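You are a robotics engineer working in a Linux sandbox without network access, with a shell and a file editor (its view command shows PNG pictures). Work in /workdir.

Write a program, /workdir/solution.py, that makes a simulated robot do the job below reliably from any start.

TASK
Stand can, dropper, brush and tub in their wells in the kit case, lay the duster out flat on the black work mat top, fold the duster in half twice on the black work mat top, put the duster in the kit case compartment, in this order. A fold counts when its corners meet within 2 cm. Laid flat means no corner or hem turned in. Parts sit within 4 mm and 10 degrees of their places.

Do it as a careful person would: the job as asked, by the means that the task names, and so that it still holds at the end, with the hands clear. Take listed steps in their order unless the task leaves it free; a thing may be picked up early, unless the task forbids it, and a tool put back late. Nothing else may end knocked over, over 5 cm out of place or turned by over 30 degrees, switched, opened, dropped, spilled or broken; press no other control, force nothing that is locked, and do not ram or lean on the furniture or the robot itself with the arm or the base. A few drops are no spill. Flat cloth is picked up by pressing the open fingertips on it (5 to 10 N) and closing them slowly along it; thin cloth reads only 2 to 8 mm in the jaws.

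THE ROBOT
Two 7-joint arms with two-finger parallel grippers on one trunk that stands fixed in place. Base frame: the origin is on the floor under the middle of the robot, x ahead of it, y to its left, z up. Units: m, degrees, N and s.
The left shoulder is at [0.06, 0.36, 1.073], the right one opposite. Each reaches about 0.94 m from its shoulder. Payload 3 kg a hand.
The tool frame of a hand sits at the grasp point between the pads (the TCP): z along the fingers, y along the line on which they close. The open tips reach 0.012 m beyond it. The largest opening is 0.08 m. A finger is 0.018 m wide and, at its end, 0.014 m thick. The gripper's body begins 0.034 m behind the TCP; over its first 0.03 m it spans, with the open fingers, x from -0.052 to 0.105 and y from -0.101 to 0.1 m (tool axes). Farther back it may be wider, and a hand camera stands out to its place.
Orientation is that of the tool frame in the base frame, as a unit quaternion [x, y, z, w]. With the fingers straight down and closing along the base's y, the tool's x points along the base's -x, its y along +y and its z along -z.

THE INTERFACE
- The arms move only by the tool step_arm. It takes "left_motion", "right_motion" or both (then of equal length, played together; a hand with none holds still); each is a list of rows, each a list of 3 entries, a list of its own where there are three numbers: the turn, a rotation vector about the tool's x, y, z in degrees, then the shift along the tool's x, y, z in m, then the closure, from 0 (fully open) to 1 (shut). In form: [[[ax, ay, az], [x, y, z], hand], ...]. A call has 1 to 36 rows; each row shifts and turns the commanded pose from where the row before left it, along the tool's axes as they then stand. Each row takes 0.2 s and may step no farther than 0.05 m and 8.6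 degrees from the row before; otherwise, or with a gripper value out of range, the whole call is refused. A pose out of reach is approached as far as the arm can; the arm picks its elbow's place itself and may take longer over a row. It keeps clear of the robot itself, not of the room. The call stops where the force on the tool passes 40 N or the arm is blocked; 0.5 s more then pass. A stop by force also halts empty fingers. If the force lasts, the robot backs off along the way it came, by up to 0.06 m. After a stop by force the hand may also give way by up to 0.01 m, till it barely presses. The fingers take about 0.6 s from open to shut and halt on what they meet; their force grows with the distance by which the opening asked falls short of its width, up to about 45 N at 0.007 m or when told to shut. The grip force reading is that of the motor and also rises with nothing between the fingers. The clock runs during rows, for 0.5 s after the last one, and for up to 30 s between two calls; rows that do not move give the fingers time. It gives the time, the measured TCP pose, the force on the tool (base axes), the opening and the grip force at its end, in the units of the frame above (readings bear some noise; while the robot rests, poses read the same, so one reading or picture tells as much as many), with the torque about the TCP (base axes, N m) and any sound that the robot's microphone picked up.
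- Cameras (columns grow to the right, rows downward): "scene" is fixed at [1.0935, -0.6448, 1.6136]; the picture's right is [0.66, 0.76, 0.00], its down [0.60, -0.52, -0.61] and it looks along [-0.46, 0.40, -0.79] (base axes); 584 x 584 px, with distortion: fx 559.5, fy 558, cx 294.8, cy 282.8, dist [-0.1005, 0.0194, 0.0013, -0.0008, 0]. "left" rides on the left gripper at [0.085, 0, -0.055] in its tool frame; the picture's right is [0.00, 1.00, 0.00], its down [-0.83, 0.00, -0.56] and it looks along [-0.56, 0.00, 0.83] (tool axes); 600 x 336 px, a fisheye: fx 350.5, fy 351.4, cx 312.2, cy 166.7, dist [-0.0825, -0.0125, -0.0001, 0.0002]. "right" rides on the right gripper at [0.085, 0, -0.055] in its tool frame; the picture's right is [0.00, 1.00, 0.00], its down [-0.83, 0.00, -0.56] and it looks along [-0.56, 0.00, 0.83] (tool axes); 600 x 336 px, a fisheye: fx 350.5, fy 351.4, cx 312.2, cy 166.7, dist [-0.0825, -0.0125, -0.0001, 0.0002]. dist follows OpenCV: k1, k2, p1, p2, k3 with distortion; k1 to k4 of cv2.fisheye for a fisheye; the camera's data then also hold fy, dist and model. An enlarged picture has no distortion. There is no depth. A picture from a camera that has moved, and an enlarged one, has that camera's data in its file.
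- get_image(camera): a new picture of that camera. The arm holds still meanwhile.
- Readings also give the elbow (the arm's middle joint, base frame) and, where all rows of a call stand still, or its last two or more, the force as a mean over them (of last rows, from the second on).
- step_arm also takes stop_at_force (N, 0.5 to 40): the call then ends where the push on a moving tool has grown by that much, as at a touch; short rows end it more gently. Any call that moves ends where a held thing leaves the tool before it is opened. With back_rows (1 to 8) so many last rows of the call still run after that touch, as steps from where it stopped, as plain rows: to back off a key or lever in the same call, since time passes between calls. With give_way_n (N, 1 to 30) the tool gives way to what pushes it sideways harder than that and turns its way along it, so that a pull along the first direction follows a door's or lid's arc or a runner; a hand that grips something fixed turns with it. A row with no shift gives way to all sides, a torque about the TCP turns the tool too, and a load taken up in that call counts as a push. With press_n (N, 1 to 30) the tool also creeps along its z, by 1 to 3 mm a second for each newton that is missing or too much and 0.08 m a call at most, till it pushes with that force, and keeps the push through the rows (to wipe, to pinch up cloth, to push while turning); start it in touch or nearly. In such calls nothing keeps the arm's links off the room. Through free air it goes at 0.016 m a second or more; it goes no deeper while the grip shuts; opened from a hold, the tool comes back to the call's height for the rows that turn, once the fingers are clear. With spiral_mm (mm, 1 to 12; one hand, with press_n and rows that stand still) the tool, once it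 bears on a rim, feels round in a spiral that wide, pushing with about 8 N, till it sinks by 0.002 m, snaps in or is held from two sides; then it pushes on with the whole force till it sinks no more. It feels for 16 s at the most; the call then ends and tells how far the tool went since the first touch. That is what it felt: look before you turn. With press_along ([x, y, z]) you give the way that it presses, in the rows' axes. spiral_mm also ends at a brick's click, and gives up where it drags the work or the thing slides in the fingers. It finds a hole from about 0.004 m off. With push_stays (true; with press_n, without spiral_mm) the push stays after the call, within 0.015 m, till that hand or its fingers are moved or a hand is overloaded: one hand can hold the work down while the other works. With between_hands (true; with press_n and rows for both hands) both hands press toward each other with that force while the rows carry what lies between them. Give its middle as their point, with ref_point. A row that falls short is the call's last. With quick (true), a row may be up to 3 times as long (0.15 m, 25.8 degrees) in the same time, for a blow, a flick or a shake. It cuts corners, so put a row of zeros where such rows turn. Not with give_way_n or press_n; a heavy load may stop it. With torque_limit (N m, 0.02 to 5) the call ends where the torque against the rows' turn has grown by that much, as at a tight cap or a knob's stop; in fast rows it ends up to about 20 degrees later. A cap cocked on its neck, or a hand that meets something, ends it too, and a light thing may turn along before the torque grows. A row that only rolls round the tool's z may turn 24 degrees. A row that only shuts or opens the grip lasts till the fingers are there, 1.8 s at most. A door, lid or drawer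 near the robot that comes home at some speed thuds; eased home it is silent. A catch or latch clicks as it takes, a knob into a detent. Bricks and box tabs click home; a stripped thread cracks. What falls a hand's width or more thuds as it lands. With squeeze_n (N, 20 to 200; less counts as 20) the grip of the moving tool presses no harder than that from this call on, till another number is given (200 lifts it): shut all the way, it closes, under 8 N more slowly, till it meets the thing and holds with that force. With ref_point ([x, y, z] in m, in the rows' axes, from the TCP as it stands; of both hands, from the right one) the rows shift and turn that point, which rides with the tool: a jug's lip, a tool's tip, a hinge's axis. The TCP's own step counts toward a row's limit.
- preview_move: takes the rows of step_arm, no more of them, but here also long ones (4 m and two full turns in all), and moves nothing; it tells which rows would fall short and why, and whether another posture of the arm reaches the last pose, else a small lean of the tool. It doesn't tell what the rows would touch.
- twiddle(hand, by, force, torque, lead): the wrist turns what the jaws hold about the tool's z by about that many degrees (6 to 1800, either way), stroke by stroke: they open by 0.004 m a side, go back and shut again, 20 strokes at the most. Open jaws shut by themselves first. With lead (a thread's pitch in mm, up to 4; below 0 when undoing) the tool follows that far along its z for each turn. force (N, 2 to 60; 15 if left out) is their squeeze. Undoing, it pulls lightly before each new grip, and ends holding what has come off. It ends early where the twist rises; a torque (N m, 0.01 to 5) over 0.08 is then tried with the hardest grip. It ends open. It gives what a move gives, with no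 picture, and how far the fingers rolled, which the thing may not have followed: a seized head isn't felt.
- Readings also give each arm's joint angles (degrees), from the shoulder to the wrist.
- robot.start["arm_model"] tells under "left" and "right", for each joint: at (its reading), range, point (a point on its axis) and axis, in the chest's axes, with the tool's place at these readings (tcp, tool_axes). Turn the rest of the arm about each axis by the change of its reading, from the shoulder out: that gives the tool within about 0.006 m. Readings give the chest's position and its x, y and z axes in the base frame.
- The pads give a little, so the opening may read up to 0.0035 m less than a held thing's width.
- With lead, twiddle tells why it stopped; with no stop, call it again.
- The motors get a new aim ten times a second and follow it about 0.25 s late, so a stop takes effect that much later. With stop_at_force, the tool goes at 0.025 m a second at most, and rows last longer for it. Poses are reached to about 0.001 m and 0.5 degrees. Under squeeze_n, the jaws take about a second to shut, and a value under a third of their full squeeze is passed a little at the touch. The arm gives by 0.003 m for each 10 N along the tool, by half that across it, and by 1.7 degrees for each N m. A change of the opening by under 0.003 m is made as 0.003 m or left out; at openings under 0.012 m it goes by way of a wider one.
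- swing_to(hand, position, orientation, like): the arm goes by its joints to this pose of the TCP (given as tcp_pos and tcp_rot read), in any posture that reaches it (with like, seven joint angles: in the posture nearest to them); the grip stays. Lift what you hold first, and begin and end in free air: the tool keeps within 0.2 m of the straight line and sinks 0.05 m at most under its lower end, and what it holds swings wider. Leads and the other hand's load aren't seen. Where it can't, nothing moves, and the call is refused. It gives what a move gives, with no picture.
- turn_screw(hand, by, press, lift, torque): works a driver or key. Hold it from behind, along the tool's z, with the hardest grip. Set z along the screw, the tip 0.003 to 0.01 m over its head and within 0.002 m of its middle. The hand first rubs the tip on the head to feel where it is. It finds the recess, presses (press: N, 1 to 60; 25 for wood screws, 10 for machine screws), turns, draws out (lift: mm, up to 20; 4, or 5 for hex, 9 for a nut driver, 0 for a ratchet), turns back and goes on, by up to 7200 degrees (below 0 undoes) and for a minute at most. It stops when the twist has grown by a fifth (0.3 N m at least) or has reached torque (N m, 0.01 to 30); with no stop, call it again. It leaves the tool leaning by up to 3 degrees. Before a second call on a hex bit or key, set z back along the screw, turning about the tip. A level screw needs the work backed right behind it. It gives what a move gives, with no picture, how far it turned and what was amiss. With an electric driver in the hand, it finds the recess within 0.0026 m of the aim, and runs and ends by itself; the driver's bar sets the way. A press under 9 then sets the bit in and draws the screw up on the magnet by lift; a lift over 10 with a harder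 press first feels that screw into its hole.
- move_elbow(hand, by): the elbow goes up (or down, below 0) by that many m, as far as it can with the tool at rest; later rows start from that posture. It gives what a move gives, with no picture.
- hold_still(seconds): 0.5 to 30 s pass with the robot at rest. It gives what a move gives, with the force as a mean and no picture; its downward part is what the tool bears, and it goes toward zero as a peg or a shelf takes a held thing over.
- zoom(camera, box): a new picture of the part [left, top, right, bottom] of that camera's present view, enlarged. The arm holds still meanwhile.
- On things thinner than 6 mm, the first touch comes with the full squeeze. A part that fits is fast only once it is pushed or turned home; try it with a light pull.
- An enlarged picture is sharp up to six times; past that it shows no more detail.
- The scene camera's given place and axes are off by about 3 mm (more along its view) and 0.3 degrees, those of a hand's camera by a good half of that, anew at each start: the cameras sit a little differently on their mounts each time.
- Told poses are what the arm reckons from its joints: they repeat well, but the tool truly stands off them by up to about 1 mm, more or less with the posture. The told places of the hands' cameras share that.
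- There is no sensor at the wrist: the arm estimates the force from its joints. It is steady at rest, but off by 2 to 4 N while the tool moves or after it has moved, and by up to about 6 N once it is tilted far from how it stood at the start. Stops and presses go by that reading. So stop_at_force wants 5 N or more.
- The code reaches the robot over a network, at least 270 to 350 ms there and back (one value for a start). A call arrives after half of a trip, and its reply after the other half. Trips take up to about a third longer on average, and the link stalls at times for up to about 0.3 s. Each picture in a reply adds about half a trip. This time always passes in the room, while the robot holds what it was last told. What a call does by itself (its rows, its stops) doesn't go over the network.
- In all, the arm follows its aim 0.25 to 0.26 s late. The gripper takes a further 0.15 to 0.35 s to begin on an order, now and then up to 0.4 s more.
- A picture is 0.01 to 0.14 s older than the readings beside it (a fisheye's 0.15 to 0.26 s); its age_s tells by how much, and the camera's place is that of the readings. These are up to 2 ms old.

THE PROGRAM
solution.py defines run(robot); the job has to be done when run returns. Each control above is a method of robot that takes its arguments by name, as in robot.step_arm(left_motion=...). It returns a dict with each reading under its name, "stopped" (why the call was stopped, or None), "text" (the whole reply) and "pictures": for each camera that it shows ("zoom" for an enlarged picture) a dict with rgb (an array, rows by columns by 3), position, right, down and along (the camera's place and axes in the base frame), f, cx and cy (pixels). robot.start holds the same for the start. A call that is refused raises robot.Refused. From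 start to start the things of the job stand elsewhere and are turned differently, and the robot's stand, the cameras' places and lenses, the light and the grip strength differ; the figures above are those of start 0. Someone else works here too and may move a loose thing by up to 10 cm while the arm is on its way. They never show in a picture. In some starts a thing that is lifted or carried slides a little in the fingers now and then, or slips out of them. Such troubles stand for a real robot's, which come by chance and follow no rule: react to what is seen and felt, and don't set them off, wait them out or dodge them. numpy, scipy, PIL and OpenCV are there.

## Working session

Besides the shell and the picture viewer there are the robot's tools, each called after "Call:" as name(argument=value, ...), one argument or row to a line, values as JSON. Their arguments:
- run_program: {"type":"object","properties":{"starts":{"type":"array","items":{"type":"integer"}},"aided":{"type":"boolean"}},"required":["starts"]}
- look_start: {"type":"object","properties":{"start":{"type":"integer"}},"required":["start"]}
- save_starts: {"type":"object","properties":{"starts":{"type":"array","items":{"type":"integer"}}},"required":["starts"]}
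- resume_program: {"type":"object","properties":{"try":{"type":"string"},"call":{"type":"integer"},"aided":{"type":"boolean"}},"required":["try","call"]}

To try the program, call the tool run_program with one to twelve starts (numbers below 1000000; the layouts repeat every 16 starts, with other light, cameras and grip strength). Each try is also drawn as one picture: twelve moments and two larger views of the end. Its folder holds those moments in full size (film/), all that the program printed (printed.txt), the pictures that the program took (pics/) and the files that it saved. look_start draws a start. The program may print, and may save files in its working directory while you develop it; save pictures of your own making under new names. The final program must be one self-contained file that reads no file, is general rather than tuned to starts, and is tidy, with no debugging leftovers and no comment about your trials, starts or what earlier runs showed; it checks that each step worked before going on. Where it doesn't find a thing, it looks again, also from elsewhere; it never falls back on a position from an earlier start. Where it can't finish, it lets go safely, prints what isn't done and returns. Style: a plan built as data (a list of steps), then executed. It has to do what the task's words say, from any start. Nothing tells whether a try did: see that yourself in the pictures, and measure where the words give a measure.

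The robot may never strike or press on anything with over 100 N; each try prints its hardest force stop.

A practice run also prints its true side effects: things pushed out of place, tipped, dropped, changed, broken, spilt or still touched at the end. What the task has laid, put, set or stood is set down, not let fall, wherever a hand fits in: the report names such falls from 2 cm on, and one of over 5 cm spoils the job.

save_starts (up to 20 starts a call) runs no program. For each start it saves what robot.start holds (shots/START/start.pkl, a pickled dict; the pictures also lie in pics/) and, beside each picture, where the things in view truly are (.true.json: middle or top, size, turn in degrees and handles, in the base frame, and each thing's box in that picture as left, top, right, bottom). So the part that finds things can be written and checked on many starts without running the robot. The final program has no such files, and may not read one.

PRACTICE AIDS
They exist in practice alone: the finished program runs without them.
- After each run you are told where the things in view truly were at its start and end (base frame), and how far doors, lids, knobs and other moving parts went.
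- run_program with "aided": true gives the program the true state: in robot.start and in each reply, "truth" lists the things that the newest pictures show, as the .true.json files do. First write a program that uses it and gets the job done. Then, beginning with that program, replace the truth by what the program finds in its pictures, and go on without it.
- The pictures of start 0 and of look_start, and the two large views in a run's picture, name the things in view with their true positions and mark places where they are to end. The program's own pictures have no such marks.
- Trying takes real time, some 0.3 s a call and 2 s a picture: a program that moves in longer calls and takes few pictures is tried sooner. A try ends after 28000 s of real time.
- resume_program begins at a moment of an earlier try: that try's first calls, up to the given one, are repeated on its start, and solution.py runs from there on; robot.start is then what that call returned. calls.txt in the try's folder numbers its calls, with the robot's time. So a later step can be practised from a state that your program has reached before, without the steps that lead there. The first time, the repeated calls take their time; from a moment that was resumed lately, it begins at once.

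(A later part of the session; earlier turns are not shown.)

```bash
cd /workdir && cat src/40_parts.py
```

```text
# ---------------------------------------------------------------- the bench

TRAVEL_Z = 0.93         # an empty hand passes over everything on the bench at this height
PARKED = {"left": Pose(np.array([0.45, 0.48, 1.05]), -45.0, opening=FULL_OPENING),
          "right": Pose(np.array([0.50, -0.45, 1.02]), 0.0, opening=FULL_OPENING)}


class Bench:
    """The robot at its bench, and where the case and the mat are."""

    def __init__(self, robot):
        self.arms = Arms(robot)
        self.eyes = Eyes(robot, self.arms)
        self.case = self.mat = None

    def way_to(self, hand, pose):
        """The way of an empty hand to a pose, over everything."""
        return [end.raised_to(TRAVEL_Z) for end in (self.arms.pose[hand], pose) if end.at[2] < TRAVEL_Z] + [pose]

    def travel(self, hand, pose):
        self.arms.move({hand: self.way_to(hand, pose)}, step=0.048)

    def overviews(self):
        """Pictures of the whole bench, from one place after another."""
        yield View(self.eyes.first["scene"])
        for hand in SHOULDERS:
            self.travel(hand, PARKED[hand].shifted([-0.15, 0, 0]))
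        yield self.eyes.look("scene")
        for y in (-0.5, -0.15):
            self.travel("right", looking_at([0.75, y, TABLE_Z], 0.5, 0))
            yield self.eyes.look("right")

    def get_bearings(self):
        """Find the mat and the case, and seat the right hand's camera by the wells."""
        self.case = self.mat = None
        for view in self.overviews():
            self.case, self.mat = self.case or find_case(view), self.mat or find_mat(view)
            if self.case and self.mat:
                break
        else:
            raise Trouble("the mat or the case is not to be seen")
        self.travel("left", PARKED["left"])
        views = []
        for yaw, tilt, distance in ((90, 20, 0.28), (0, 0, 0.30), (0, 15, 0.22), (-90, 20, 0.26)):
            middle = self.case.to_base(0, 0, CASE_BLOCK_Z)
            self.travel("right", looking_at(middle, distance, yaw, (tilt, 0)))
            views.append(self.eyes.zoom("right", middle, 0.11 if views else 0.13))
            if len(views) == 1:
                self.case = find_case(views[0]) or self.case
        self.case, mount, on_rim = fit_wells(views, self.case)
        if on_rim < 0.6:
            raise Trouble("the wells are not where they seemed to be")
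        self.eyes.mount["right"] = mount

    def look_at_case(self):
        """Find the case anew from above; returns the picture."""
        for distance, radius in ((0.45, 0.2), (0.6, 0.3)):
            middle = self.case.to_base(*np.mean(CASE_OUTLINE, 0), CASE_RIM_Z)
            self.travel("right", looking_at(middle, distance, 0))
            view = self.eyes.zoom("right", middle, radius)
            case = follow_case(view, self.case)
            if case:
                self.case = case
                return view
        raise Trouble("the case is not to be seen")

    def ground(self, around, reach):
        """Points of whatever a thing may rest on near a place."""
        points = grid(np.subtract(around[:2], reach), np.add(around[:2], reach), 0.0015, TABLE_Z).reshape(-1, 3)
        points[np.abs(self.mat.from_base(points)).max(1) < MAT_SIDE / 2, 2] = MAT_Z
        for box, z in ((CASE_OUTLINE, CASE_FLOOR_Z), (CASE_BLOCK, CASE_BLOCK_Z)):
            points[within(self.case.from_base(points), box), 2] = z
        return points


# ---------------------------------------------------------------- standing the parts in their wells

LOOK_Z = 0.862          # no point of a hand is lower than this while it looks at a part
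WELL_DEPTH = CASE_BLOCK_Z - CASE_FLOOR_Z
LOOKOUTS = ((-0.05, 0.16, -90, 12), (-0.05, 0.16, 90, 12), (-0.05, 0.0, 0, 10), (-0.05, 0.42, 0, 10),
            (0.15, 0.1, 0, 25), (-0.05, -0.2, 0, 10))       # x and y in the case's frame, the hand's yaw and tilt
TAPS = [radius * heading(a) for radius, step in ((0, 360), (0.0015, 60), (0.003, 40)) for a in range(0, 360, step)]


def grip_point(part, foot, axis):
    """Where the jaws take a part: by its top, but with the fingertips clear of the table."""
    point = foot + axis * part.grip_height
    return np.r_[point[:2], max(point[2], MAT_Z + 0.017)]


def grips(part, foot, axis, tilt, opening):
    """The poses that hold a part, the fingers tilted that much against its axis."""
    toward = np.degrees(np.arctan2(axis[1], axis[0]))
    for azimuth in range(-100, 131, 10) if stands(axis) else [a for a in (toward, toward + 360) if -150 < a < 215]:
        pose = Pose(grip_point(part, foot, axis), azimuth, tilt * heading(azimuth)[:2], opening)
        yield pose if stands(axis) else pose.tipped(UP, axis)


def backed_off(pose):
    """The pose drawn back along the fingers till the whole hand is above the tallest part."""
    lowest = clearance(pose, np.zeros((0, 3))) + MAT_Z
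    return pose.shifted(pose.pointing * max(LOOK_Z - lowest, 0.045) / pose.pointing[2])


def rate_grip(pose, obstacles):
    """How good a grip pose is: room around the hand on its way in counts most."""
    if pose.pointing[2] > -0.5 or min(reach_left("right", end) for end in (pose, backed_off(pose))) < 0:
        return -1.0
    room = min(clearance(pose.toward(backed_off(pose), share), obstacles) for share in (0, 0.3, 0.6))
    return min(room, 0.012) + 0.1 * min(reach_left("right", pose), 0.02) - 0.00001 * abs(pose.yaw - 15)


class Parts:
    """Finds the parts and stands them in their wells with the right hand."""

    def __init__(self, bench):
        self.bench, self.arms, self.eyes = bench, bench.arms, bench.eyes
        self.spots = {}         # foot and axis of each part
        self.seated = []
        self.unsure = set()     # parts that may have fallen over
        self.hold = None        # foot and axis, in the tool frame, of the part in the hand

    def well(self, part):
        return self.bench.case.to_base(0, part.well_y, CASE_FLOOR_Z)

    def loose(self):
        return [part for part in PARTS if part not in self.seated]

    def obstacles(self, but):
        spots = {**self.spots, **{part: (self.well(part), UP) for part in self.seated}}
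        return np.concatenate([case_skin(self.bench.case)]
                              + [part_skin(part, *spot) for part, spot in spots.items() if part is not but])

    def note(self, view, parts, around, reach):
        """Note those of the parts that a picture shows near a place, and return them."""
        ground, found = self.bench.ground(around, reach), []
        for part in parts:
            known = self.spots.get(part)
            spot = (find_fallen_part if known is None and part in self.unsure else find_part)(view, part, ground)
            if spot:
                found.append(part)
                if known is None or np.linalg.norm(spot[0] - known[0]) > 0.008:
                    self.spots[part] = spot
        return found

    def survey(self, wanted):
        """Look from several sides till all loose parts are found, and farther off till the wanted one is."""
        self.spots = {}
        for k, (x, y, yaw, tilt) in enumerate(LOOKOUTS):
            middle = self.bench.case.to_base(x, y, TABLE_Z + 0.03)
            self.bench.travel("right", looking_at(middle, 0.42, yaw, tilt * heading(yaw)[:2]))
            for side in (-0.11, 0.11):
                missing = [part for part in self.loose() if part not in self.spots]
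                if not missing or k > 2 and wanted not in missing:
                    return
                self.note(self.eyes.zoom("right", middle + side * heading(yaw + 90), 0.19), missing, middle, 0.35)
            if len(self.spots) == len(self.loose()):
                return
        if wanted not in self.spots:
            self.unsure.add(wanted)
            raise Trouble(f"the {wanted.name} is not to be seen")

    def goals(self, part):
        """Where to take a part: to its well; else to the mat, standing or at least lying more handily."""
        rest = self.bench.mat.to_base(-0.02, -0.04, MAT_Z)
        return [(self.well(part), UP), (rest, UP), (rest + part.radius * UP, heading(130))]

    def plan_grip(self, part):
        """The pose that takes a part, the one that puts it down with that grip, and its foot and axis there; or None."""
        obstacles = self.obstacles(part)
        for goal in self.goals(part):
            options = []
            for tilt in (0, 10, 20, 25, 30, 38) if stands(goal[1]) else (90, 75):
                picks, places = (sorted(((rate_grip(pose, obstacles), pose) for pose in
                                         grips(part, *spot, tilt, part.grip_width + slack)), key=lambda rated: -rated[0])[:3]
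                                 for spot, slack in ((self.spots[part], 0.018), (goal, 0.008)))
                options += [(min(a, b) + 0.2 * (a + b) - 0.00004 * tilt, pick, place)
                            for a, pick in picks for b, place in places if a > 0.001 and b > 0.002]
            for _, pick, place in sorted(options, key=lambda option: -option[0])[:12]:
                way = [*self.bench.way_to("right", backed_off(pick)), pick, pick.shifted(0.07 * UP),
                       place.shifted(0.07 * UP), place, backed_off(place)]
                if self.arms.can_follow("right", way):
                    return pick, place, goal
        return None

    def roll_clear(self, part):
        """Roll a lying part, under the shut fingertips, toward the side where it has more room."""
        obstacles = self.obstacles(part)
        foot, axis = self.spots.pop(part)
        middle, across = foot + axis * part.height * 0.35, unit(np.cross(UP, axis))
        side = max((across, -across), key=lambda way: cKDTree(obstacles).query(middle + 0.035 * way)[0])

        def rating(pose):
            return min(rate_grip(pose.shifted(way * side), obstacles) for way in (0, 0.036))

        pose = max((Pose(middle + (part.radius + 0.012) * UP - 0.008 * side, yaw) for yaw in range(-130, 200, 10)), key=rating)
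        if rating(pose) < 0.003:
            raise Trouble(f"there is no room to roll the {part.name}")
        self.bench.travel("right", backed_off(pose))
        self.arms.move({"right": [pose.shifted(0.008 * UP)]}, step=0.005, stop_at_force=7)
        self.arms.play({"right": [pose.shifted(-0.004 * UP)]}, step=0.002, stop_at_force=5)
        self.arms.play({"right": [self.arms.pose["right"].shifted(0.036 * side)]}, step=0.003, press_n=5)

    def look_at_lying(self, part):
        """Measure a part that seems to lie from close by, and from another side."""
        foot, axis = self.spots.pop(part)
        middle = foot + axis * part.height / 2
        self.bench.travel("right", looking_at(middle, 0.3, 0 if abs(axis[0]) < 0.7 else 70))
        self.note(self.eyes.zoom("right", middle, 0.1), [part], middle, 0.1)

    def look_from_grip(self, part, pick):
        """Measure a standing part from before its grip; returns the grip, or None if things are not as planned."""
        self.bench.travel("right", backed_off(pick))
        before = dict(self.spots)
        if part in self.note(self.eyes.look("right"), list(before), pick.at, 0.16):
            foot, axis = self.spots[part]
            view = self.eyes.zoom("right", foot + axis * part.height / 2, 0.65 * part.height)
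            for shift, lean in ((0.01, 0.01), (0.003, 0.05)):
                foot, axis, quality = fit_part(view, part, foot, axis, (shift, shift, 0.0005), lean)
            if quality > 0.5:
                self.spots[part] = (foot, axis)
                pick = replace(pick, at=grip_point(part, foot, axis))
                undisturbed = all(self.spots[other] is spot for other, spot in before.items() if other is not part)
                roomy = undisturbed or rate_grip(pick, self.obstacles(part)) > 0.004
                return pick if roomy and np.linalg.norm(foot - before[part][0]) < 0.012 else None
            self.unsure.add(part)
        del self.spots[part]
        return None

    def line_up(self, part):
        """Find a part and bring the hand before it; returns what `plan_grip` does."""
        for _ in range(5):
            if part not in self.spots:
                self.survey(part)
            if not stands(self.spots[part][1]):
                self.look_at_lying(part)
            if part not in self.spots:
                continue
            plan = self.plan_grip(part)
            if stands(self.spots[part][1]):
                if plan is None:
                    del self.spots[part]
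                    raise Trouble(f"there is no room to take the {part.name}")
                pick = self.look_from_grip(part, plan[0])
                if pick:
                    return pick, *plan[1:]
            elif plan:
                self.bench.travel("right", backed_off(plan[0]))
                return plan
            else:
                self.roll_clear(part)
        raise Trouble(f"the {part.name} cannot be made out")

    def held(self, pose, hold):
        """Foot and axis, in the base frame, of a part that a hand at a pose holds."""
        return pose.at + pose.turn.apply(hold[0]), pose.turn.apply(hold[1])

    def measure_held(self, part, hold):
        """The foot and axis of the held part in the tool frame, starting from an earlier measure; None if unseen."""
        pose = self.arms.pose["right"]
        foot, axis = self.held(pose, hold)
        view = self.eyes.zoom("right", foot + axis * part.grip_height * 0.45, 0.6 * part.grip_height + 0.015)
        fits = [fit_part(view, part, foot - axis * sunk, axis, (0.004, 0.004, 0.006), 0.1, (0, part.grip_height - 0.012))
                for sunk in (0, 0.005, 0.01, -0.005)]
        foot, axis, quality = max(fits, key=lambda fit: fit[2])
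        return pose.turn.inv().apply([foot - pose.at, axis]) if quality > 0.5 else None

    def take(self, part, pick):
        """Grip a part. Returns by how much the camera misjudges its foot and axis in the jaws."""
        arms = self.arms
        foot, axis = self.spots.pop(part)
        self.unsure.add(part)
        arms.move({"right": [pick.toward(backed_off(pick), 0.75)]}, step=0.02)
        arms.move({"right": [pick]}, step=0.005, stop_at_force=7)
        arms.move({"right": [pick.opened(0)]})
        if abs(arms.width("right") - part.grip_width) > 0.007:
            raise Trouble(f"the {part.name} is not in the jaws")
        pose = arms.pose["right"]
        self.hold = pose.turn.inv().apply([foot - pose.at, axis])
        self.hold[0, 1] = -self.hold[1, 1] * part.grip_height       # the jaws centre it
        seen = self.measure_held(part, self.hold)
        return np.zeros((2, 3)) if seen is None else seen - self.hold

    def carry(self, part, goal):
        """Carry the part in the hand to a pose, no higher than needed: straight, or round the wells."""
        start, obstacles = self.arms.pose["right"], self.obstacles(part)
        nearest, aside = cKDTree(obstacles), -0.07 * heading(self.bench.case.yaw)

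        def clear(way):
            poses = [a.toward(b, share) for a, b in zip(way, way[1:]) for share in np.linspace(0, 1, 13)]
            skin = np.concatenate([part_skin(part, *self.held(pose, self.hold)) for pose in poses])
            return skin[:, 2].min() > MAT_Z + 0.012 and nearest.query(skin)[0].min() > 0.014 and all(
                clearance(pose, obstacles) > 0.012 for pose in poses)

        ways = ([pose.raised_to(z) for pose in (start, *via, goal)]
                for z in np.arange(max(start.at[2], goal.at[2]), 1.0, 0.01)
                for via in ([], [goal.shifted(aside)], [start.shifted(aside), goal.shifted(aside)]))
        way = next(filter(clear, ways), [start.raised_to(1.0), goal.raised_to(1.0)])
        self.arms.move({"right": [*way, goal]}, step=0.03)

    def seat(self, foot, axis):
        """The pose, turned as little as may be, that brings the held part to a foot and an axis."""
        pose = self.arms.pose["right"]
        pose = pose.tipped(pose.turn.apply(self.hold[1]), axis)
        return replace(pose, at=foot - pose.turn.apply(self.hold[0]))

    def refit_case(self, view):
        """Follow a small shift of the case by the rims of its empty wells; tells whether they were found."""
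        known = self.bench.case
        for shift, enough in [(np.zeros(3), 0.3)] + [(0.009 * heading(a), 0.55) for a in range(0, 360, 60)]:
            case, _, on_rim = fit_wells([view], replace(known, origin=known.origin + shift[:2]), self.loose(),
                                        self.eyes.mount["right"])
            if on_rim > enough and abs(case.yaw - known.yaw) < 4:
                self.bench.case = case
                return True
        return False

    def tap_into_well(self, seat):
        """Let the held part down to its seat; where it meets the rim, try again a little to the side."""
        arms = self.arms
        arms.move({"right": [seat.shifted((WELL_DEPTH + 0.02) * UP)]}, step=0.02)
        for offset in TAPS:
            aim, now = seat.shifted(offset), arms.pose["right"]
            over = aim.shifted((WELL_DEPTH + 0.006) * UP)
            arms.move({"right": [now.raised_to(max(over.at[2], now.at[2])), over]}, step=0.02)
            if not arms.play({"right": [aim.shifted((WELL_DEPTH - 0.009) * UP)]}, step=0.002, stop_at_force=7):
                arms.play({"right": [aim.shifted(-0.006 * UP)]}, step=0.003, stop_at_force=7)
            if arms.pose["right"].at[2] < seat.at[2] + 0.009:
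                return True
        arms.move({"right": [seat.shifted((WELL_DEPTH + 0.035) * UP)]})
        return False

    def lower_into_well(self, part, misjudged):
        """Line the held part up with its well by sight, and let it down till it stands on the well's floor."""
        seen = self.measure_held(part, self.hold + misjudged)
        if seen is not None and (np.linalg.norm(seen - misjudged - self.hold, axis=1) > (0.003, 0.04)).any():
            self.hold = seen - misjudged        # it has slid in the jaws
        view = self.eyes.look("right")
        in_sight = view.shows([self.well(other) + WELL_DEPTH * UP for other in self.loose() if other is not part] or
                              [self.well(part) + WELL_DEPTH * UP], border=25).mean()
        if not self.refit_case(view) and in_sight > 0.6:
            raise Trouble("the wells are not where they were")
        if not self.tap_into_well(self.seat(self.well(part), UP)):
            raise Trouble(f"the {part.name} does not go into its well")

    def set_down(self, part, place, goal):
        """Carry the held part to the mat and lower it there."""
        self.carry(part, place.shifted(0.02 * UP))
        self.arms.play({"right": [self.seat(*goal).shifted(rise * UP) for rise in (0.015, -0.008)]},
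                       step=0.002, stop_at_force=6)
        self.let_go()
        self.spots[part] = goal

    def let_go(self):
        self.hold = None
        opened = self.arms.pose["right"].opened(self.arms.width("right") + 0.01)
        self.arms.move({"right": [opened]})
        self.arms.play({"right": [backed_off(opened)]}, step=0.015)

    def check_wells(self):
        """Look at the row of wells and note which parts sit in theirs."""
        middle = self.bench.case.to_base(0, 0, CASE_BLOCK_Z + 0.03)
        self.bench.travel("right", looking_at(middle, 0.27, self.bench.case.yaw, (15, 0)))
        view = self.eyes.zoom("right", middle, 0.12)
        empty = [part for part in PARTS if not fills_well(view, part, self.well(part))]
        self.seated = [part for part in PARTS if part not in empty]
        if empty:
            self.refit_case(view)
        self.seated = [part for part in self.seated if sits_at(view, part, self.well(part))]

    def stand(self, part):
        """Take a part and stand it in its well, by way of the mat where no grip suits both ends."""
        for _ in range(4):
            pick, place, goal = self.line_up(part)
            misjudged = self.take(part, pick)
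            if np.allclose(goal[0], self.well(part)):
                self.carry(part, place.opened(0).shifted(0.06 * UP))
                self.lower_into_well(part, misjudged)
                self.let_go()
                self.check_wells()
                return
            self.set_down(part, place.opened(0), goal)

    def recover(self, part):
        """After a mishap: set down what the hand still holds, and find the case again."""
        self.arms.read(self.arms.robot.hold_still(seconds=1.0))
        pose = self.arms.pose["right"]
        if self.hold is not None and self.arms.width("right") > 0.005:
            axis, rest = self.held(pose, self.hold)[1], self.goals(part)[1][0]
            goal = (rest, UP) if axis[2] > 0.5 else (rest + part.radius * UP, unit(axis * [1, 1, 0]))
            self.set_down(part, self.seat(*goal), goal)
        else:
            self.let_go()
        self.bench.look_at_case()
        self.check_wells()
```

```bash
cd /workdir && cat src/20_find.py
```

```text
# Each colour is a box in (log red/green, log blue/green, log brightness).
COLOURS = {
    "red": ((0.42, 9), (-0.45, 9), (0, 9)),
    "blue": ((-9, -0.22), (0.16, 9), (0, 9)),
    "leaf": ((-9, -0.36), (-9, -0.15), (0, 9)),
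    "wood": ((0.03, 0.38), (-0.62, -0.20), (3.5, 9)),
    "black": ((-0.12, 0.22), (-0.22, 0.04), (0, 4.1)),
    "label": ((-0.16, 0.14), (-0.18, 0.16), (4.1, 9)),
    "table": ((-0.34, -0.10), (-0.27, -0.02), (4.2, 9)),
    "mat": ((-0.15, 0.07), (-0.03, 0.20), (3.5, 4.65)),
    "yellow": ((0.0, 0.46), (-9, -0.30), (3.0, 9)),
}


def colour_map(view, colour):
    """How well each pixel fits a colour, from 0 to 1."""
    logs = np.log(cv2.GaussianBlur(view.rgb, (0, 0), 0.7) + 8)
    features = (logs[..., 0] - logs[..., 1], logs[..., 2] - logs[..., 1], logs.mean(-1))
    fit = np.ones(logs.shape[:2], np.float32)
    for value, (low, high), soft in zip(features, COLOURS[colour], (0.05, 0.05, 0.15)):
        fit *= ramp(value, low - soft, low + soft) * (1 - ramp(value, high - soft, high + soft))
    return fit


# ---------------------------------------------------------------- the case and the mat

@dataclass
class Frame:
    """A level frame on the table."""
    origin: np.ndarray
    yaw: float

    def to_base(self, x, y, z):
        x, y = np.asarray(x)[..., None], np.asarray(y)[..., None]
        return np.r_[self.origin, z] + x * heading(self.yaw) + y * heading(self.yaw + 90)

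    def from_base(self, points):
        offset = np.asarray(points)[..., :2] - self.origin
        return np.stack([offset @ heading(self.yaw)[:2], offset @ heading(self.yaw + 90)[:2]], -1)


def within(xy, box, margin=0.0):
    return ((xy >= np.add(box[0], margin)) & (xy <= np.subtract(box[1], margin))).all(-1)


def match_pattern(view, image, z, pattern, radius, yaws, step):
    """The frame at which a level pattern (values and mask over its own x, y) fits an image best, and the fit."""
    plane = grid(np.subtract(BENCH[0], 0.1), np.add(BENCH[1], 0.1), step, z)
    flat = view.sample(plane, image)
    cells = grid((-radius, -radius), (radius + step / 2, radius + step / 2), step, z)
    middle = len(cells) // 2
    best = (None, -1.0)
    for yaw in yaws:
        values, mask = pattern(Frame(np.zeros(2), yaw).from_base(cells))
        mask = (mask / mask.sum()).astype(np.float32)
        values = values - (values * mask).sum()
        values = (values / np.sqrt((values ** 2 * mask).sum()) * mask).astype(np.float32)
        product, mean, square = (cv2.matchTemplate(a, b, cv2.TM_CCORR)
                                 for a, b in ((flat, values), (flat, mask), (flat ** 2, mask)))
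        fit = product / np.sqrt(np.maximum(square - mean ** 2, 0) + 0.003)
        i, j = np.unravel_index(fit.argmax(), fit.shape)
        if fit[i, j] > best[1]:
            best = (Frame(plane[i + middle, j + middle, :2], float(yaw)), float(fit[i, j]))
    return best


def find_case(view):
    """The case, roughly, by its pale block with the four dark wells."""
    def pattern(xy):
        values = within(xy, CASE_BLOCK).astype(float)
        for part in PARTS:
            values[np.hypot(xy[..., 0], xy[..., 1] - part.well_y) < part.well_radius] = 0
        return values, within(xy, ((-0.075, -0.103), CASE_OUTLINE[1]))

    brightness = np.log(view.rgb.mean(-1) + 8)
    case, fit = match_pattern(view, brightness, CASE_BLOCK_Z, pattern, 0.132, range(-180, 180, 6), 0.003)
    return case if fit > 0.45 else None


def follow_case(view, case):
    """The case, roughly, by its outline on the green table, whatever it holds."""
    def pattern(xy):
        xy = xy + middle
        return within(xy, CASE_OUTLINE).astype(float), within(xy, CASE_OUTLINE, -0.025) & ~within(xy, CASE_OUTLINE, 0.03)

    middle = np.mean(CASE_OUTLINE, 0)
    found, fit = match_pattern(view, -colour_map(view, "table"), CASE_RIM_Z, pattern, 0.201,
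                               case.yaw + np.arange(-30, 31, 2), 0.003)
    return replace(found, origin=found.to_base(*-middle, 0)[:2]) if fit > 0.6 else None


def find_mat(view):
    """The mat, roughly: a dark square on the green table."""
    def pattern(xy):
        size = np.abs(xy).max(-1)
        return (size < MAT_SIDE / 2).astype(float), (size < MAT_SIDE / 2 + 0.02) & (size > MAT_SIDE / 2 - 0.04)

    darkness = colour_map(view, "mat") - colour_map(view, "table")
    mat, fit = match_pattern(view, darkness, MAT_Z, pattern, 0.272, range(-45, 45, 3), 0.004)
    return mat if fit > 0.5 else None


def edge_offsets(view, points, normals, span, rising=False):
    """How far along each normal the clearest edge lies, and its strength (zero where none is seen)."""
    offsets = np.linspace(-span, span, 61)
    lines = points[:, None] + normals[:, None] * offsets[:, None]
    slope = ndimage.gaussian_filter1d(np.sqrt(view.sample(lines)), 0.0004 / (span / 30), axis=1, order=1,
                                      mode="nearest") / (span / 30) * 0.001
    strength = slope.sum(-1) / np.sqrt(3) if rising else np.linalg.norm(slope, axis=-1)
    peak = (strength * (1 - 0.5 * (offsets / span) ** 2)).argmax(1)
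    seen = view.shows(lines).all(1) & (peak > 1) & (peak < len(offsets) - 2)
    return offsets[peak], np.where(seen, strength[np.arange(len(points)), peak], 0.0)


def fit_wells(views, case, wells=PARTS, mount=None):
    """Fit the case to the wells' rims; without a known mount, fit the camera's seat as well."""
    around = np.array([heading(a) for a in range(0, 360, 6)])
    start = np.r_[case.origin, np.radians(case.yaw), CASE_BLOCK_Z, np.zeros(6) if mount is None else mount]
    spread = np.r_[0.1, 0.1, 0.5 if mount is None else 0.1, 0.002, np.repeat([0.003, 0.002], 3) * (1 if mount is None else 1e-3)]

    def centres(x):
        for view in views:
            view.seat(x[4:])
        return Frame(x[:2], np.degrees(x[2])).to_base(np.zeros(len(wells)), [p.well_y for p in wells], x[3])

    def misfit(scaled):
        x = start + scaled * spread
        middles, errors = centres(x), [np.tile(scaled, 150)]
        for view, k, local in rays:
            ray = local @ view.axes.T
            hits = view.origin + ray * (x[3] - view.origin[2]) / ray[:, 2:]
            errors.append((np.linalg.norm(hits - middles[k], axis=1) - wells[k].well_radius) / 0.0005)
        return np.concatenate(errors)

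    scaled = np.zeros(len(start))
    for span in (0.007, 0.004, 0.002):
        middles, rays = centres(start + scaled * spread), []
        for view in views:
            for k, part in enumerate(wells):
                rim = middles[k] + around * part.well_radius
                offset, strength = edge_offsets(view, rim, around, span, rising=True)
                rays.append((view, k, ((rim + around * offset[:, None] - view.origin) @ view.axes)[strength > 0.3]))
        scaled = least_squares(misfit, scaled, loss="soft_l1" if span > 0.005 else "cauchy").x
    x = start + scaled * spread
    on_rim = (np.abs(misfit(scaled)[150 * len(start):]) < 1).sum() / (len(around) * len(views) * len(wells))
    return Frame(x[:2], np.degrees(x[2])), x[4:], on_rim


# ---------------------------------------------------------------- the parts

def stands(axis):
    return axis[2] > 0.9


def part_maps(view, part):
    return {colour: colour_map(view, colour) for colour in {band[2] for band in part.bands}}


def part_scores(view, maps, part, feet, axis):
    """How well the part's colours fit the picture with its foot at each of `feet`, from 0 to 1."""
    sight = view.origin - feet - axis * part.height / 2
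    sight /= np.linalg.norm(sight, axis=1, keepdims=True)
    steep = sight @ axis
    facing = sight - steep[:, None] * axis
    facing /= np.linalg.norm(facing, axis=1, keepdims=True) + 1e-9
    side = np.cross(axis, facing)

    def points(heights, radii, angles):
        h, r, a = (v.reshape(-1, 1) for v in np.broadcast_arrays(heights, radii, np.radians(angles)))
        return feet[:, None] + h * axis + r * (np.cos(a) * facing[:, None] + np.sin(a) * side[:, None])

    top = part.rings[-1][1]
    patches = [(part.bands[-1][2], points(part.height, 0.7 * top, np.arange(0, 360, 60)),
                points(part.height, top + 0.005, [120, 180, 240]), np.pi * top ** 2 * np.maximum(steep, 0))]
    for low, high, colour in part.bands:
        heights = np.linspace(low, high, 3)[:, None]
        radii = part.radius_at(heights)
        patches.append((colour, points(heights, radii, [-55, -20, 20, 55]), points(heights, radii + 0.005, [-90, 90]),
                        2 * radii.mean() * (high - low) * np.sqrt(1 - steep ** 2)))
    logs, total = 0.0, 1e-9
    for colour, skin, beside, area in patches:
        fit = view.sample(skin, maps[colour]).mean(1)
        if colour == "label":
            fit = ramp(fit, -0.1, 0.7)
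        fit = fit * (1 - (0.3 if colour == "label" else 0.9) * view.sample(beside, maps[colour]).mean(1))
        logs = logs + np.sqrt(area) * np.log(fit + 0.03)
        total = total + np.sqrt(area)
    return np.exp(logs / total)


def find_part(view, part, ground, lying=False):
    """The foot and axis of the part where it stands, or lies, on one of the ground's points; None if unseen."""
    maps = part_maps(view, part)
    marks = [((low + high) / 2, cv2.dilate(maps[colour], np.ones((5, 5), np.uint8)))
             for low, high, colour in part.bands if colour != "label"]
    if lying:
        ground = ground + part.radius * UP
        ground = ground[view.sample(ground, marks[0][1]) > 0.2]
    best = (0.5, None)
    for axis in [heading(a) for a in range(0, 360, 8)] if lying else [UP]:
        feet = ground - axis * marks[0][0] * lying
        for height, nearby in marks:
            if len(feet):
                facing = view.origin - feet
                facing -= np.outer(facing @ axis, axis)
                facing /= np.linalg.norm(facing, axis=1, keepdims=True) + 1e-9
                feet = feet[view.sample(feet + axis * height + facing * part.radius_at(height), nearby) > 0.2]
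        if len(feet):
            feet = feet[::len(feet) // (1000 if lying else 8000) + 1]
            scores = part_scores(view, maps, part, feet, axis)
            close = (scores >= 0.93 * scores.max()) & (np.linalg.norm(feet - feet[scores.argmax()], axis=1) < 0.01)
            best = max(best, (scores.max(), (feet[close].mean(0), axis)), key=lambda found: found[0])
    return best[1]


def part_outline(view, part, foot, axis, heights):
    """Points of the part's visible rings and sides between two heights, with the directions across them."""
    facing = view.origin - foot
    facing = unit(facing - facing @ axis * axis)
    side = np.cross(axis, facing)
    points, tangents = [], []
    for height, radius in part.rings:
        top_seen = height == part.height and (view.origin - foot) @ axis > height
        for a in np.radians(np.arange(-174, 180, 12) if top_seen else np.arange(-66, 67, 12)):
            points.append(foot + height * axis + radius * (np.cos(a) * facing + np.sin(a) * side))
            tangents.append(np.cos(a) * side - np.sin(a) * facing)
    distance = (view.origin - foot) @ facing
    for height in np.arange(0.003, part.height - 0.003, 0.002):
        radius = part.radius_at(height)
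        lean = radius / distance
        for sign in (-1, 1):
            points.append(foot + height * axis + radius * (lean * facing + sign * np.sqrt(1 - lean ** 2) * side))
            tangents.append(axis)
    points = np.array(points)
    normals = np.cross(tangents, points - view.origin)
    kept = np.abs((points - foot) @ axis - np.mean(heights)) <= np.ptp(heights) / 2 + 1e-6
    return points[kept], (normals / np.linalg.norm(normals, axis=1, keepdims=True))[kept]


def fit_part(view, part, foot, axis, shift, lean, heights=(0, 1), spans=(0.004, 0.002, 0.001)):
    """Refine a part's foot and axis by its edges. `shift` and `lean` tell how far they may be off."""
    first_foot, first_axis = foot, axis
    stiffness = 1 / np.r_[shift, [lean] * 3]
    for span in spans:
        points, normals = part_outline(view, part, foot, axis, heights)
        offset, strength = edge_offsets(view, points, normals, span)
        pivot = foot + axis * part.grip_height
        moved = np.r_[pivot - first_foot - first_axis * part.grip_height, np.cross(first_axis, axis)]
        rows = np.c_[normals, np.cross(points - pivot, normals)]
        change = np.zeros(6)
        for scale in span * np.array([1, 0.5, 0.25, 0.2, 0.2]):
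            weight = ramp(strength, 0.2, 1.2) / (1 + ((rows @ change - offset) / scale) ** 2) / 0.001 ** 2
            change = np.linalg.solve(rows.T * weight @ rows + np.diag(stiffness ** 2),
                                     rows.T * weight @ offset - stiffness ** 2 * moved)
        axis = Rotation.from_rotvec(change[3:]).apply(axis)
        foot = pivot + change[:3] - axis * part.grip_height
    on_edge = (np.abs(rows @ change - offset) < 0.0005) & (strength > 0.3)
    return foot, axis, on_edge.sum() / max(view.shows(points).sum(), 30)


def find_fallen_part(view, part, ground):
    """As `find_part` for a part that may stand or lie: its edges tell which."""
    fits = []
    for lying in (False, True):
        spot = find_part(view, part, ground, lying)
        if spot:
            for shift, lean in ((0.01, 0.01 + 0.15 * lying), (0.003, 0.1)):
                *spot, quality = fit_part(view, part, *spot, (shift, shift, 0.0005), lean)
            fits.append((quality, tuple(spot)))
    quality, spot = max(fits, key=lambda fit: fit[0], default=(0, None))
    return spot if quality > 0.55 else None


def fills_well(view, part, well):
    """Whether the part's colours show above its well."""
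    above = replace(part, bands=tuple(band for band in part.bands if band[0] > CASE_BLOCK_Z - CASE_FLOOR_Z))
    feet = grid(well[:2] - 0.006, well[:2] + 0.007, 0.002, well[2]).reshape(-1, 3)
    return part_scores(view, part_maps(view, above), above, feet, UP).max() > 0.5


def sits_at(view, part, well):
    """Whether the part's edges show it upright and all the way down in its well."""
    foot, axis, quality = fit_part(view, part, well, UP, (0.002, 0.002, 0.004), 0.05, (0.029, 1))
    off = foot + axis * part.height / 2 - well - UP * part.height / 2
    return quality > 0.45 and np.linalg.norm(off[:2]) < 0.006 and off[2] < 0.008 and axis[2] > np.cos(np.radians(8))
```

```bash
cd /workdir && cat dev/x_parts.py dev/x_f2.py dev/x_f3.py dev/x_strip.py dev/devtools.py dev/mock.py dev/lib.py dev/lg.sh
```

```text
def do_parts(b, drop=None):
    P = Parts(b); b.get_bearings()
    if drop:
        carry = P.carry
        def bad(part, goal):
            if part.name in drop:
                share = drop.pop(part.name); s = b.arms.pose['right']
                b.arms.move({'right': [s.shifted(0.07*UP), s.shifted(0.07*UP).toward(goal, share)]})
                b.arms.play({'right': [b.arms.pose['right'].opened(0.08)]}); b.arms.move({'right': [b.arms.pose['right'].shifted(0.05*UP)]}); b.arms.move({'right': [b.arms.pose['right'].opened(0)]})
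                raise Trouble('dropped on purpose')
            carry(part, goal)
        P.carry = bad
    bad_ = False
    for k in range(9):
        if not P.loose(): break
        p = P.loose()[0]
        log('=====', p.name, k)
        try:
            if bad_: P.recover(p)
            bad_ = True
            if P.loose():
                p = P.loose()[0]; n = len(P.seated); P.stand(p)
                bad_ = len(P.seated) <= n
                if bad_: print('not seated', p.name)
        except Trouble as e:
            log('TROUBLE', e); print('trouble', p.name, str(e)[-90:].replace('; the commanded pose is now the measured one', ''))
    else: raise Trouble('gave up')
    print('parts ok')
    return P
import json
def rec(**k): log('REC', json.dumps(k, default=lambda v: np.round(v, 5).tolist()))
def to_strip(b, D):
    o = find_duster(View(b.eyes.first['scene']), np.array([0.8,-0.2,0]), 0.7, 0.003)
    log('===== dish'); D.look(o.middle); dus('dish'); D.lift_from_dish(); D.lay_away()
    for k in range(4):
        log('===== pass 2'); D.look(); dus('away')
        try: D.lay_toward(); break
        except Trouble as e:
            log('TROUBLE', e); say(D, 'retry', str(e)[-40:])
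            if max(b.arms.pose[h].at[2] for h in D.hands.held) > 0.8: raise
            D.hands.smooth_out({'left': heading(180), 'right': heading(180)}); K['lap'] += 0.004
    o = D.look(); own = dus('flat'); C = by_place(own); D.order = order = [int(np.argmin(np.linalg.norm(own-c, axis=1))) for c in C]
    D.pull_taut(); o = D.look(); dus('taut'); D.notes.clear()
    F = np.array([-heading(FOLD_HEADING), heading(FOLD_HEADING-90)]).T
    log('===== fold 1'); D.fold_once(); o = D.look(); C = dus('fold1')[order]; rec(stage='f1', tag='done', C=C, Q=o.corners(FOLD_HEADING+180))
    say(D, 'f1', mm((C[3]-C[0])@F), mm((C[2]-C[1])@F))
def fold2(b, D, V):
    H, A = D.hands, b.arms
    def note(tag, cams=('right',), toward=None, show=True):
        for c in cams: b.eyes.look(c)
        C = dus(tag)[D.order]; rec(stage='f2', tag=tag, C=C, **{h: A.pose[h].at for h in SHOULDERS}, w=[A.width(h) for h in SHOULDERS])
        F = np.array([-np.cross(toward, UP), -toward]).T; X = (C - A.pose['right'].at)@F
        if show: print(' ', tag, mm(X), maxd(C) if tag != 'lift' else '')
    for k in range(3):
        log('===== fold 2')
        corners = D.outline.corners(FOLD_HEADING + 180); toward = unit(corners[2] - corners[3]); across = np.cross(toward, UP)
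        middle = (corners[2] + corners[3]) / 2 + across * 0.066 - toward*V['bias']
        H.pinch({hand: nip(hand, middle + side * half * across, bearing(toward), bearing(across) - 90 - side * 90, V['gap'], -side * 22 * across[:2], TOUCH_Z + 0.001)
                 for hand, side, half in zip(SHOULDERS, (1, -1), K['half'])}, force=7)
        say(D, 'pinch'); note('lift', ('left', 'right'), toward)
        if all(0.0026 < A.width(h) < 0.006 for h in SHOULDERS) or k == 2: break
        H.press({h: [A.pose[h].opened(w) for w in [0, 0, *np.linspace(0.01, V['gap'], 11), V['gap']]] for h in SHOULDERS}, 6); H.held = {}; H.rise(SHOULDERS)
        A.move({'left': [A.pose['left'].shifted(0.08 * across)]})
        c = D.look().corners(FOLD_HEADING + 180); C = dus('undone')[D.order]
        slack = max(DUSTER_SIDE - np.linalg.norm(c[2]-c[3]), DUSTER_SIDE - np.linalg.norm(c[0]-c[1]), 0)
        print('  undone', mm(slack), mm((C-C.mean(0))@np.array([-across, -toward]).T))
        H.tug({h: nip(h, e - s*0.014*toward, bearing(toward)+90, 90*s, 0) for h, e, s in (('left', (c[0]+c[3])/2, -1), ('right', (c[1]+c[2])/2, 1))}, {'left': -toward*(slack/2+0.003), 'right': toward*(slack/2+0.003)})
        D.look(); C = dus('tugged')[D.order]; print('  tugged', mm((C-C.mean(0))@np.array([-across, -toward]).T))
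    L = (DUSTER_SIDE - V['gap']) / 2 + 0.005
    H.held = {h: H.held[h].shifted(s*V['spread']*across) for h, s in (('left', 1), ('right', -1))}
    turn = -10; t2 = heading(bearing(toward) + turn); end = np.r_[middle[:2], 0.765] - 0.03*across + t2*0.09
    ST = dict(A=[(L+0.029, L+0.025), (L+0.027, L), (0.62*L+0.019, 0.7*L), (0.27*L+0.019, 0.37*L), (0.015, 0.08*L), (0, 0)],
              B=[(L+0.075, L+0.02), (L+0.04, L-0.022), (L-0.01, L-0.022), (0.52*L, 0.5*L), (0.012, 0.08*L), (0, 0)],
              C=[(L+0.075, L+0.02), (L+0.05, L-0.005), (0.65*L, 0.55*L), (0.012, 0.08*L), (0, 0)])
    for n, (name, trail) in enumerate(V['drapes']):
        way = drawn_in([H.placed(end - t2*back, end[2] + up, turn, -trail*t2) for back, up in ST[name]])
        if n == 0: H.hang(L)
        else: H.carry([H.placed(end - t2*0.05, end[2] + 0.07, turn, -trail*t2), H.placed(end - t2*0.09, end[2] + L + 0.03, turn, -trail*t2)])
        H.carry(way[:1])
        if n == 0: note('hang', toward=t2)
        H.carry(way[1:], 0.018); note(f'{name}{trail}', toward=t2)
    H.release(t2, 0.04, 0.015); A.move({'left': [A.pose['left'].shifted(0.08 * across)]})
    o = D.look(); C = dus('fold2')[D.order]; rec(stage='f2', tag='done', C=C, Q=o.corners())
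    print('  done', mm((C-C.mean(0))@np.array([-np.cross(t2, UP), -t2]).T), maxd(C), round(o.share, 3))
def run(robot):
    b = Bench(Spy(robot)); D = Duster(b); watch(D); fresh(b)
    try:
        dr = [('B', 10), ('C', 10), ('B', 20), ('A', 10)]
        V = dict(gap=float(RNG.choice([0.056, 0.064])), bias=0.0, spread=float(RNG.choice([0, 0.0015])), drapes=[dr[i] for i in RNG.permutation(4)])
        print(V['gap'], V['spread'])
        b.travel('right', PARKED['right']); to_strip(b, D); fold2(b, D, V)
    except Exception as e:
        log(traceback.format_exc()); say(D, 'FAIL', repr(e)[:150])

def trials(b, D, n):
    H, A = D.hands, b.arms; Q = D.outline.corners(FOLD_HEADING + 180); C0 = dus('strip')[D.order]
    t0 = unit((C0[2]+C0[1]-C0[3]-C0[0])*[1,1,0]); closed0 = ((Q[0]+Q[1])/2 - C0.mean(0)) @ np.array([np.cross(t0, UP), t0]).T
    print('closed', mm(closed0)); k0 = RNG.integers(4)
    for k in range(n):
        mode, gap = [('A', 0.056), ('B', 0.056), ('A', 0.068), ('B', 0.068)][(k + k0) % 4]
        log('===== trial', k); C = dus('before')[D.order]; toward = unit((C[2]+C[1]-C[3]-C[0])*[1,1,0]); across = np.cross(toward, UP); F = np.array([-across, -toward]).T
        off = RNG.uniform(-0.003, 0.003, 2); m = C.mean(0)
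        at = {'left': m + (closed0[0]-0.010)*across + (closed0[1]-off[0])*toward, 'right': m + 0.013*across - off[1]*toward}
        N = {h: nip(h, at[h], bearing(toward), bearing(across) - 90 - side * 90, gap, -side * 22 * across[:2], TOUCH_Z + 0.001) for h, side in (('left', 1), ('right', -1))}
        if k == 0: H.hover(N)
        else: A.play({h: [p.shifted(0.012*UP)] for h, p in N.items()})
        A.play({h: [p] for h, p in N.items()}, step=0.006, stop_at_force=7)
        G = {h: A.pose[h].opened(gap) for h in N}; stop = 0.016 if mode == 'B' else 0.008
        H.press({h: [p.opened(w) for w in [gap]*4 + [*np.linspace(gap, stop, int((gap-stop)/0.0045)+1)[1:]] + ([0,0,0] if mode == 'A' else [stop, stop])] for h, p in G.items()}, 7)
        w0 = wg(b, N)
        def free(hs): A.play({h: [G[h].raised_to(N[h].at[2] + 0.003).opened(w) for w in (0.016, 0.016, 0.016, 0.011, 0.006, 0, 0, 0)] for h in hs})
        if mode == 'B': free(list(N))
        elif max(A.width(h) for h in N) > 0.0055: free([h for h in N if A.width(h) > 0.0055])
        w1 = wg(b, N); G = {h: A.pose[h].opened(0) for h in N}
        A.play({h: [G[h].raised_to(0.818)] for h in N}, step=0.02); b.eyes.look('left'); b.eyes.look('right'); C1 = dus('lift')[D.order]
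        rec(stage='f2', tag='lift', C=C1, C0=C, mode=mode, gap=gap, off=off, **{h: A.pose[h].at for h in N}, w=[A.width(h) for h in N])
        print(mode, int(gap*1e3), mm(off), w0 if mode == 'A' else '', w1 if w1 != w0 else '', mm((C-m)@F), mm((C1-m)@F))
        A.play({h: [G[h].raised_to(N[h].at[2])] for h in N}, step=0.02)
        H.press({h: [A.pose[h].opened(w) for w in [0, 0, *np.linspace(0.01, gap+0.003, 9), gap+0.003]] for h in N}, 6)
        A.play({h: [A.pose[h].shifted(0.016*UP)] for h in N}); b.eyes.look('right')
def run(robot):
    b = Bench(Spy(robot)); D = Duster(b); watch(D); fresh(b)
    try:
        b.travel('right', PARKED['right']); to_strip(b, D); trials(b, D, 6)
    except Exception as e:
        log(traceback.format_exc()); say(D, 'FAIL', repr(e)[:150])
import json
def rec(**k): log('REC', json.dumps(k, default=lambda v: np.round(v, 5).tolist()))
def to_strip(b, D):
    o = find_duster(View(b.eyes.first['scene']), np.array([0.8,-0.2,0]), 0.7, 0.003)
    log('===== dish'); D.look(o.middle); dus('dish'); D.lift_from_dish(); D.lay_away()
    for k in range(4):
        log('===== pass 2'); D.look(); dus('away')
        try: D.lay_toward(); break
        except Trouble as e:
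            log('TROUBLE', e); say(D, 'retry', str(e)[-40:])
            if max(b.arms.pose[h].at[2] for h in D.hands.held) > 0.8: raise
            D.hands.smooth_out({'left': heading(180), 'right': heading(180)}); K['lap'] += 0.004
    o = D.look(); own = dus('flat'); C = by_place(own); D.order = order = [int(np.argmin(np.linalg.norm(own-c, axis=1))) for c in C]
    D.pull_taut(); o = D.look(); dus('taut'); D.notes.clear()
    F = np.array([-heading(FOLD_HEADING), heading(FOLD_HEADING-90)]).T
    log('===== fold 1'); D.fold_once(); o = D.look(); C = dus('fold1')[order]; rec(stage='f1', tag='done', C=C, Q=o.corners(FOLD_HEADING+180))
    say(D, 'f1', mm((C[3]-C[0])@F), mm((C[2]-C[1])@F))


# ======== dev only
import time, traceback, pickle
_LOG = open('log.txt', 'w')
np.set_printoptions(precision=4, suppress=True, linewidth=200)
def log(*a):
    print(*[round(x, 4) if isinstance(x, float) else x for x in a], file=_LOG, flush=True)
TRUTH = {}
_NAMES = {'can': 'spray can', 'dropper': 'oil dropper', 'brush': 'dusting brush', 'tub': 'swab tub'}
class Spy:
    def __init__(s, robot):
        s._r = robot; s.start = dict(robot.start); s.Refused = robot.Refused; s.n = 0; s.t0 = time.time()
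        if not s.start.get('pictures') or len(s.start['pictures']) < 3:
            s.start['pictures'] = {}
            for c in ('scene', 'left', 'right'):
                r = robot.get_image(camera=c); s._t(r); s.start['pictures'][c] = r['pictures'][c]
        s._t(robot.start)
    def _t(s, r):
        for t in r.get('truth', []) or []: TRUTH[t['name']] = t
    def __getattr__(s, name):
        f = getattr(s._r, name)
        def g(**kw):
            r = f(**kw); s.n += 1; s._t(r)
            o = ','.join(f"{k[0]}{len(v)}" if k.endswith('motion') else f'{k}={v}' for k, v in kw.items())
            if name == 'step_arm':
                log(f"#{s.n} t={r['clock']} real={time.time()-s.t0:.0f}", o, 'STOP ' + str(r['stopped']).replace('the force on the tool changed by as much as was asked; the commanded pose now lies on the row\'s line, as far along as the tool got', 'touch').replace('stopped in ', '') if r['stopped'] else '', r.get('sound', ''),
                    *[f"| {h[0]} {r[h+'_tcp_pos']} F{r[h+'_wrist_force']} w{r[h+'_width']} g{r[h+'_gripper_force']}" for h in ('left', 'right') if h + '_motion' in kw])
                extra = {k: v for k, v in r.items() if k not in s._r.start and k not in ('truth', 'pictures', 'arm_model') and 'joints allow' not in k and 'stopped in' not in k and 'mean force' not in k}
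                if extra: log('    extra', extra)
            else:
                log(f"#{s.n}", name, o, *[v for k, v in r.items() if 'fall short' in k])
            return r
        return g
def _wrap(name, show):
    f = globals()[name]
    def g(*a, **k):
        r = f(*a, **k)
        try: log('   ', name, *show(r, *a, **k))
        except Exception as e: log('   ', name, 'logfail', e)
        return r
    globals()[name] = g
def _vs(part, foot, axis):
    t = TRUTH.get(_NAMES[part.name])
    return '' if t is None else f"err {((foot + axis * part.height / 2 - t['centre']) * 1e3).round(1)} tilt {t.get('tilt')}"
_wrap('fit_part', lambda r, v, p, *a, **k: (p.name, r[0], np.degrees(r[1][:2]).round(1), round(r[2], 2), _vs(p, r[0], r[1])))
_wrap('find_part', lambda r, v, p, *a, **k: (p.name, *(r or ())))
_wrap('fills_well', lambda r, v, p, *a, **k: (p.name, r))
_wrap('sits_at', lambda r, v, p, *a, **k: (p.name, r))
_wrap('follow_case', lambda r, *a, **k: (r,))
_wrap('fit_wells', lambda r, *a, **k: (r[0].origin, round(r[0].yaw, 2), round(r[2], 2)))
_wrap('find_case', lambda r, *a, **k: (r,))
_wrap('find_mat', lambda r, *a, **k: (r,))
_fw = fit_wells
def fit_wells(*a, **k):
    r = _fw(*a, **k)
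    if len(a[0]) > 1: log('mount', list(map(float, r[1].round(6))))
    return r
"""crude mock: no physics; catches coding slips. usage: mock.py START [func]"""
import sys, pickle, json, numpy as np, os
from scipy.spatial.transform import Rotation as Rot
os.chdir('/tmp')
s = sys.argv[1]; MOCK = True
class Robot:
    class Refused(Exception): pass
    def __init__(r):
        r.start = pickle.load(open(f'/workdir/shots/{s}/start.pkl','rb'))
        r.start['truth'] = json.load(open(f'/workdir/shots/{s}/pics/000_scene.true.json'))['things']
        r.now = {k: v for k, v in r.start.items() if k != 'pictures'}
    def step_arm(r, **kw):
        for h in ('left', 'right'):
            rows = kw.get(h + '_motion')
            if rows is None: continue
            assert 1 <= len(rows) <= 36
            p, R = np.array(r.now[h+'_tcp_pos']), Rot.from_quat(r.now[h+'_tcp_rot'])
            for a, d, c in rows:
                assert np.linalg.norm(a) <= 8.6 and np.linalg.norm(d) <= 0.05 and 0 <= c <= 1, (a, d, c)
                p = p + R.apply(d); R = R * Rot.from_rotvec(a, degrees=True)
            r.now.update({h+'_tcp_pos': p.round(4).tolist(), h+'_tcp_rot': R.as_quat().tolist(), h+'_width': max(0.003, 0.08*(1-c))})
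        return dict(r.now)
    def hold_still(r, **kw): return dict(r.now)
    def preview_move(r, **kw): return {}
    def get_image(r, camera): return {'pictures': {camera: r.start['pictures'][camera]}}
    def zoom(r, camera, box): return {'pictures': {'zoom': r.start['pictures'][camera]}}
exec(compile(open('/workdir/solution.py').read(), 'solution.py', 'exec'))
def find_duster(view, around, reach, step=0.001):
    C = np.array([[-1,1],[-1,-1],[1,-1],[1,1],[-1,1]])*0.132 + around[:2]
    return Outline(np.concatenate([np.linspace([*a, CLOTH_Z], [*b, CLOTH_Z], 264, endpoint=False) for a, b in zip(C, C[1:])]))
run(Robot())
import glob, os, time
from util import load, plane, save, data, tile, pickle, json
for f in sorted(glob.glob('/workdir/src/[0-8]*.py')): exec(compile(open(f).read(), f, 'exec'))
NAMES={'can':'spray can','dropper':'oil dropper','brush':'dusting brush','tub':'swab tub'}
def dots(im, v, P, c=(0,255,255), r=1):
    for q in v.project(np.reshape(P,(-1,3))):
        if q[0]>-100: cv2.circle(im,(int(q[0]*16),int(q[1]*16)),r*16,c,-1,cv2.LINE_AA,4)
    return im
#!/bin/bash
# lg.sh run from-pattern [n]
sed -n "/$2/,\$p" /workdir/runs/$1/log.txt | grep -E '^#|DUSTER|=====|TROUBLE|extra' | grep -v ' zoom \|get_image' | sed 's/real=[0-9]* //; s/,press_along=\[[^]]*\]//; s/; the commanded pose is now the measured one//; s/0\.\([0-9]\)/.\1/g; s/, /,/g' | cut -c1-${W:-200} | head -n ${3:-100}
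```

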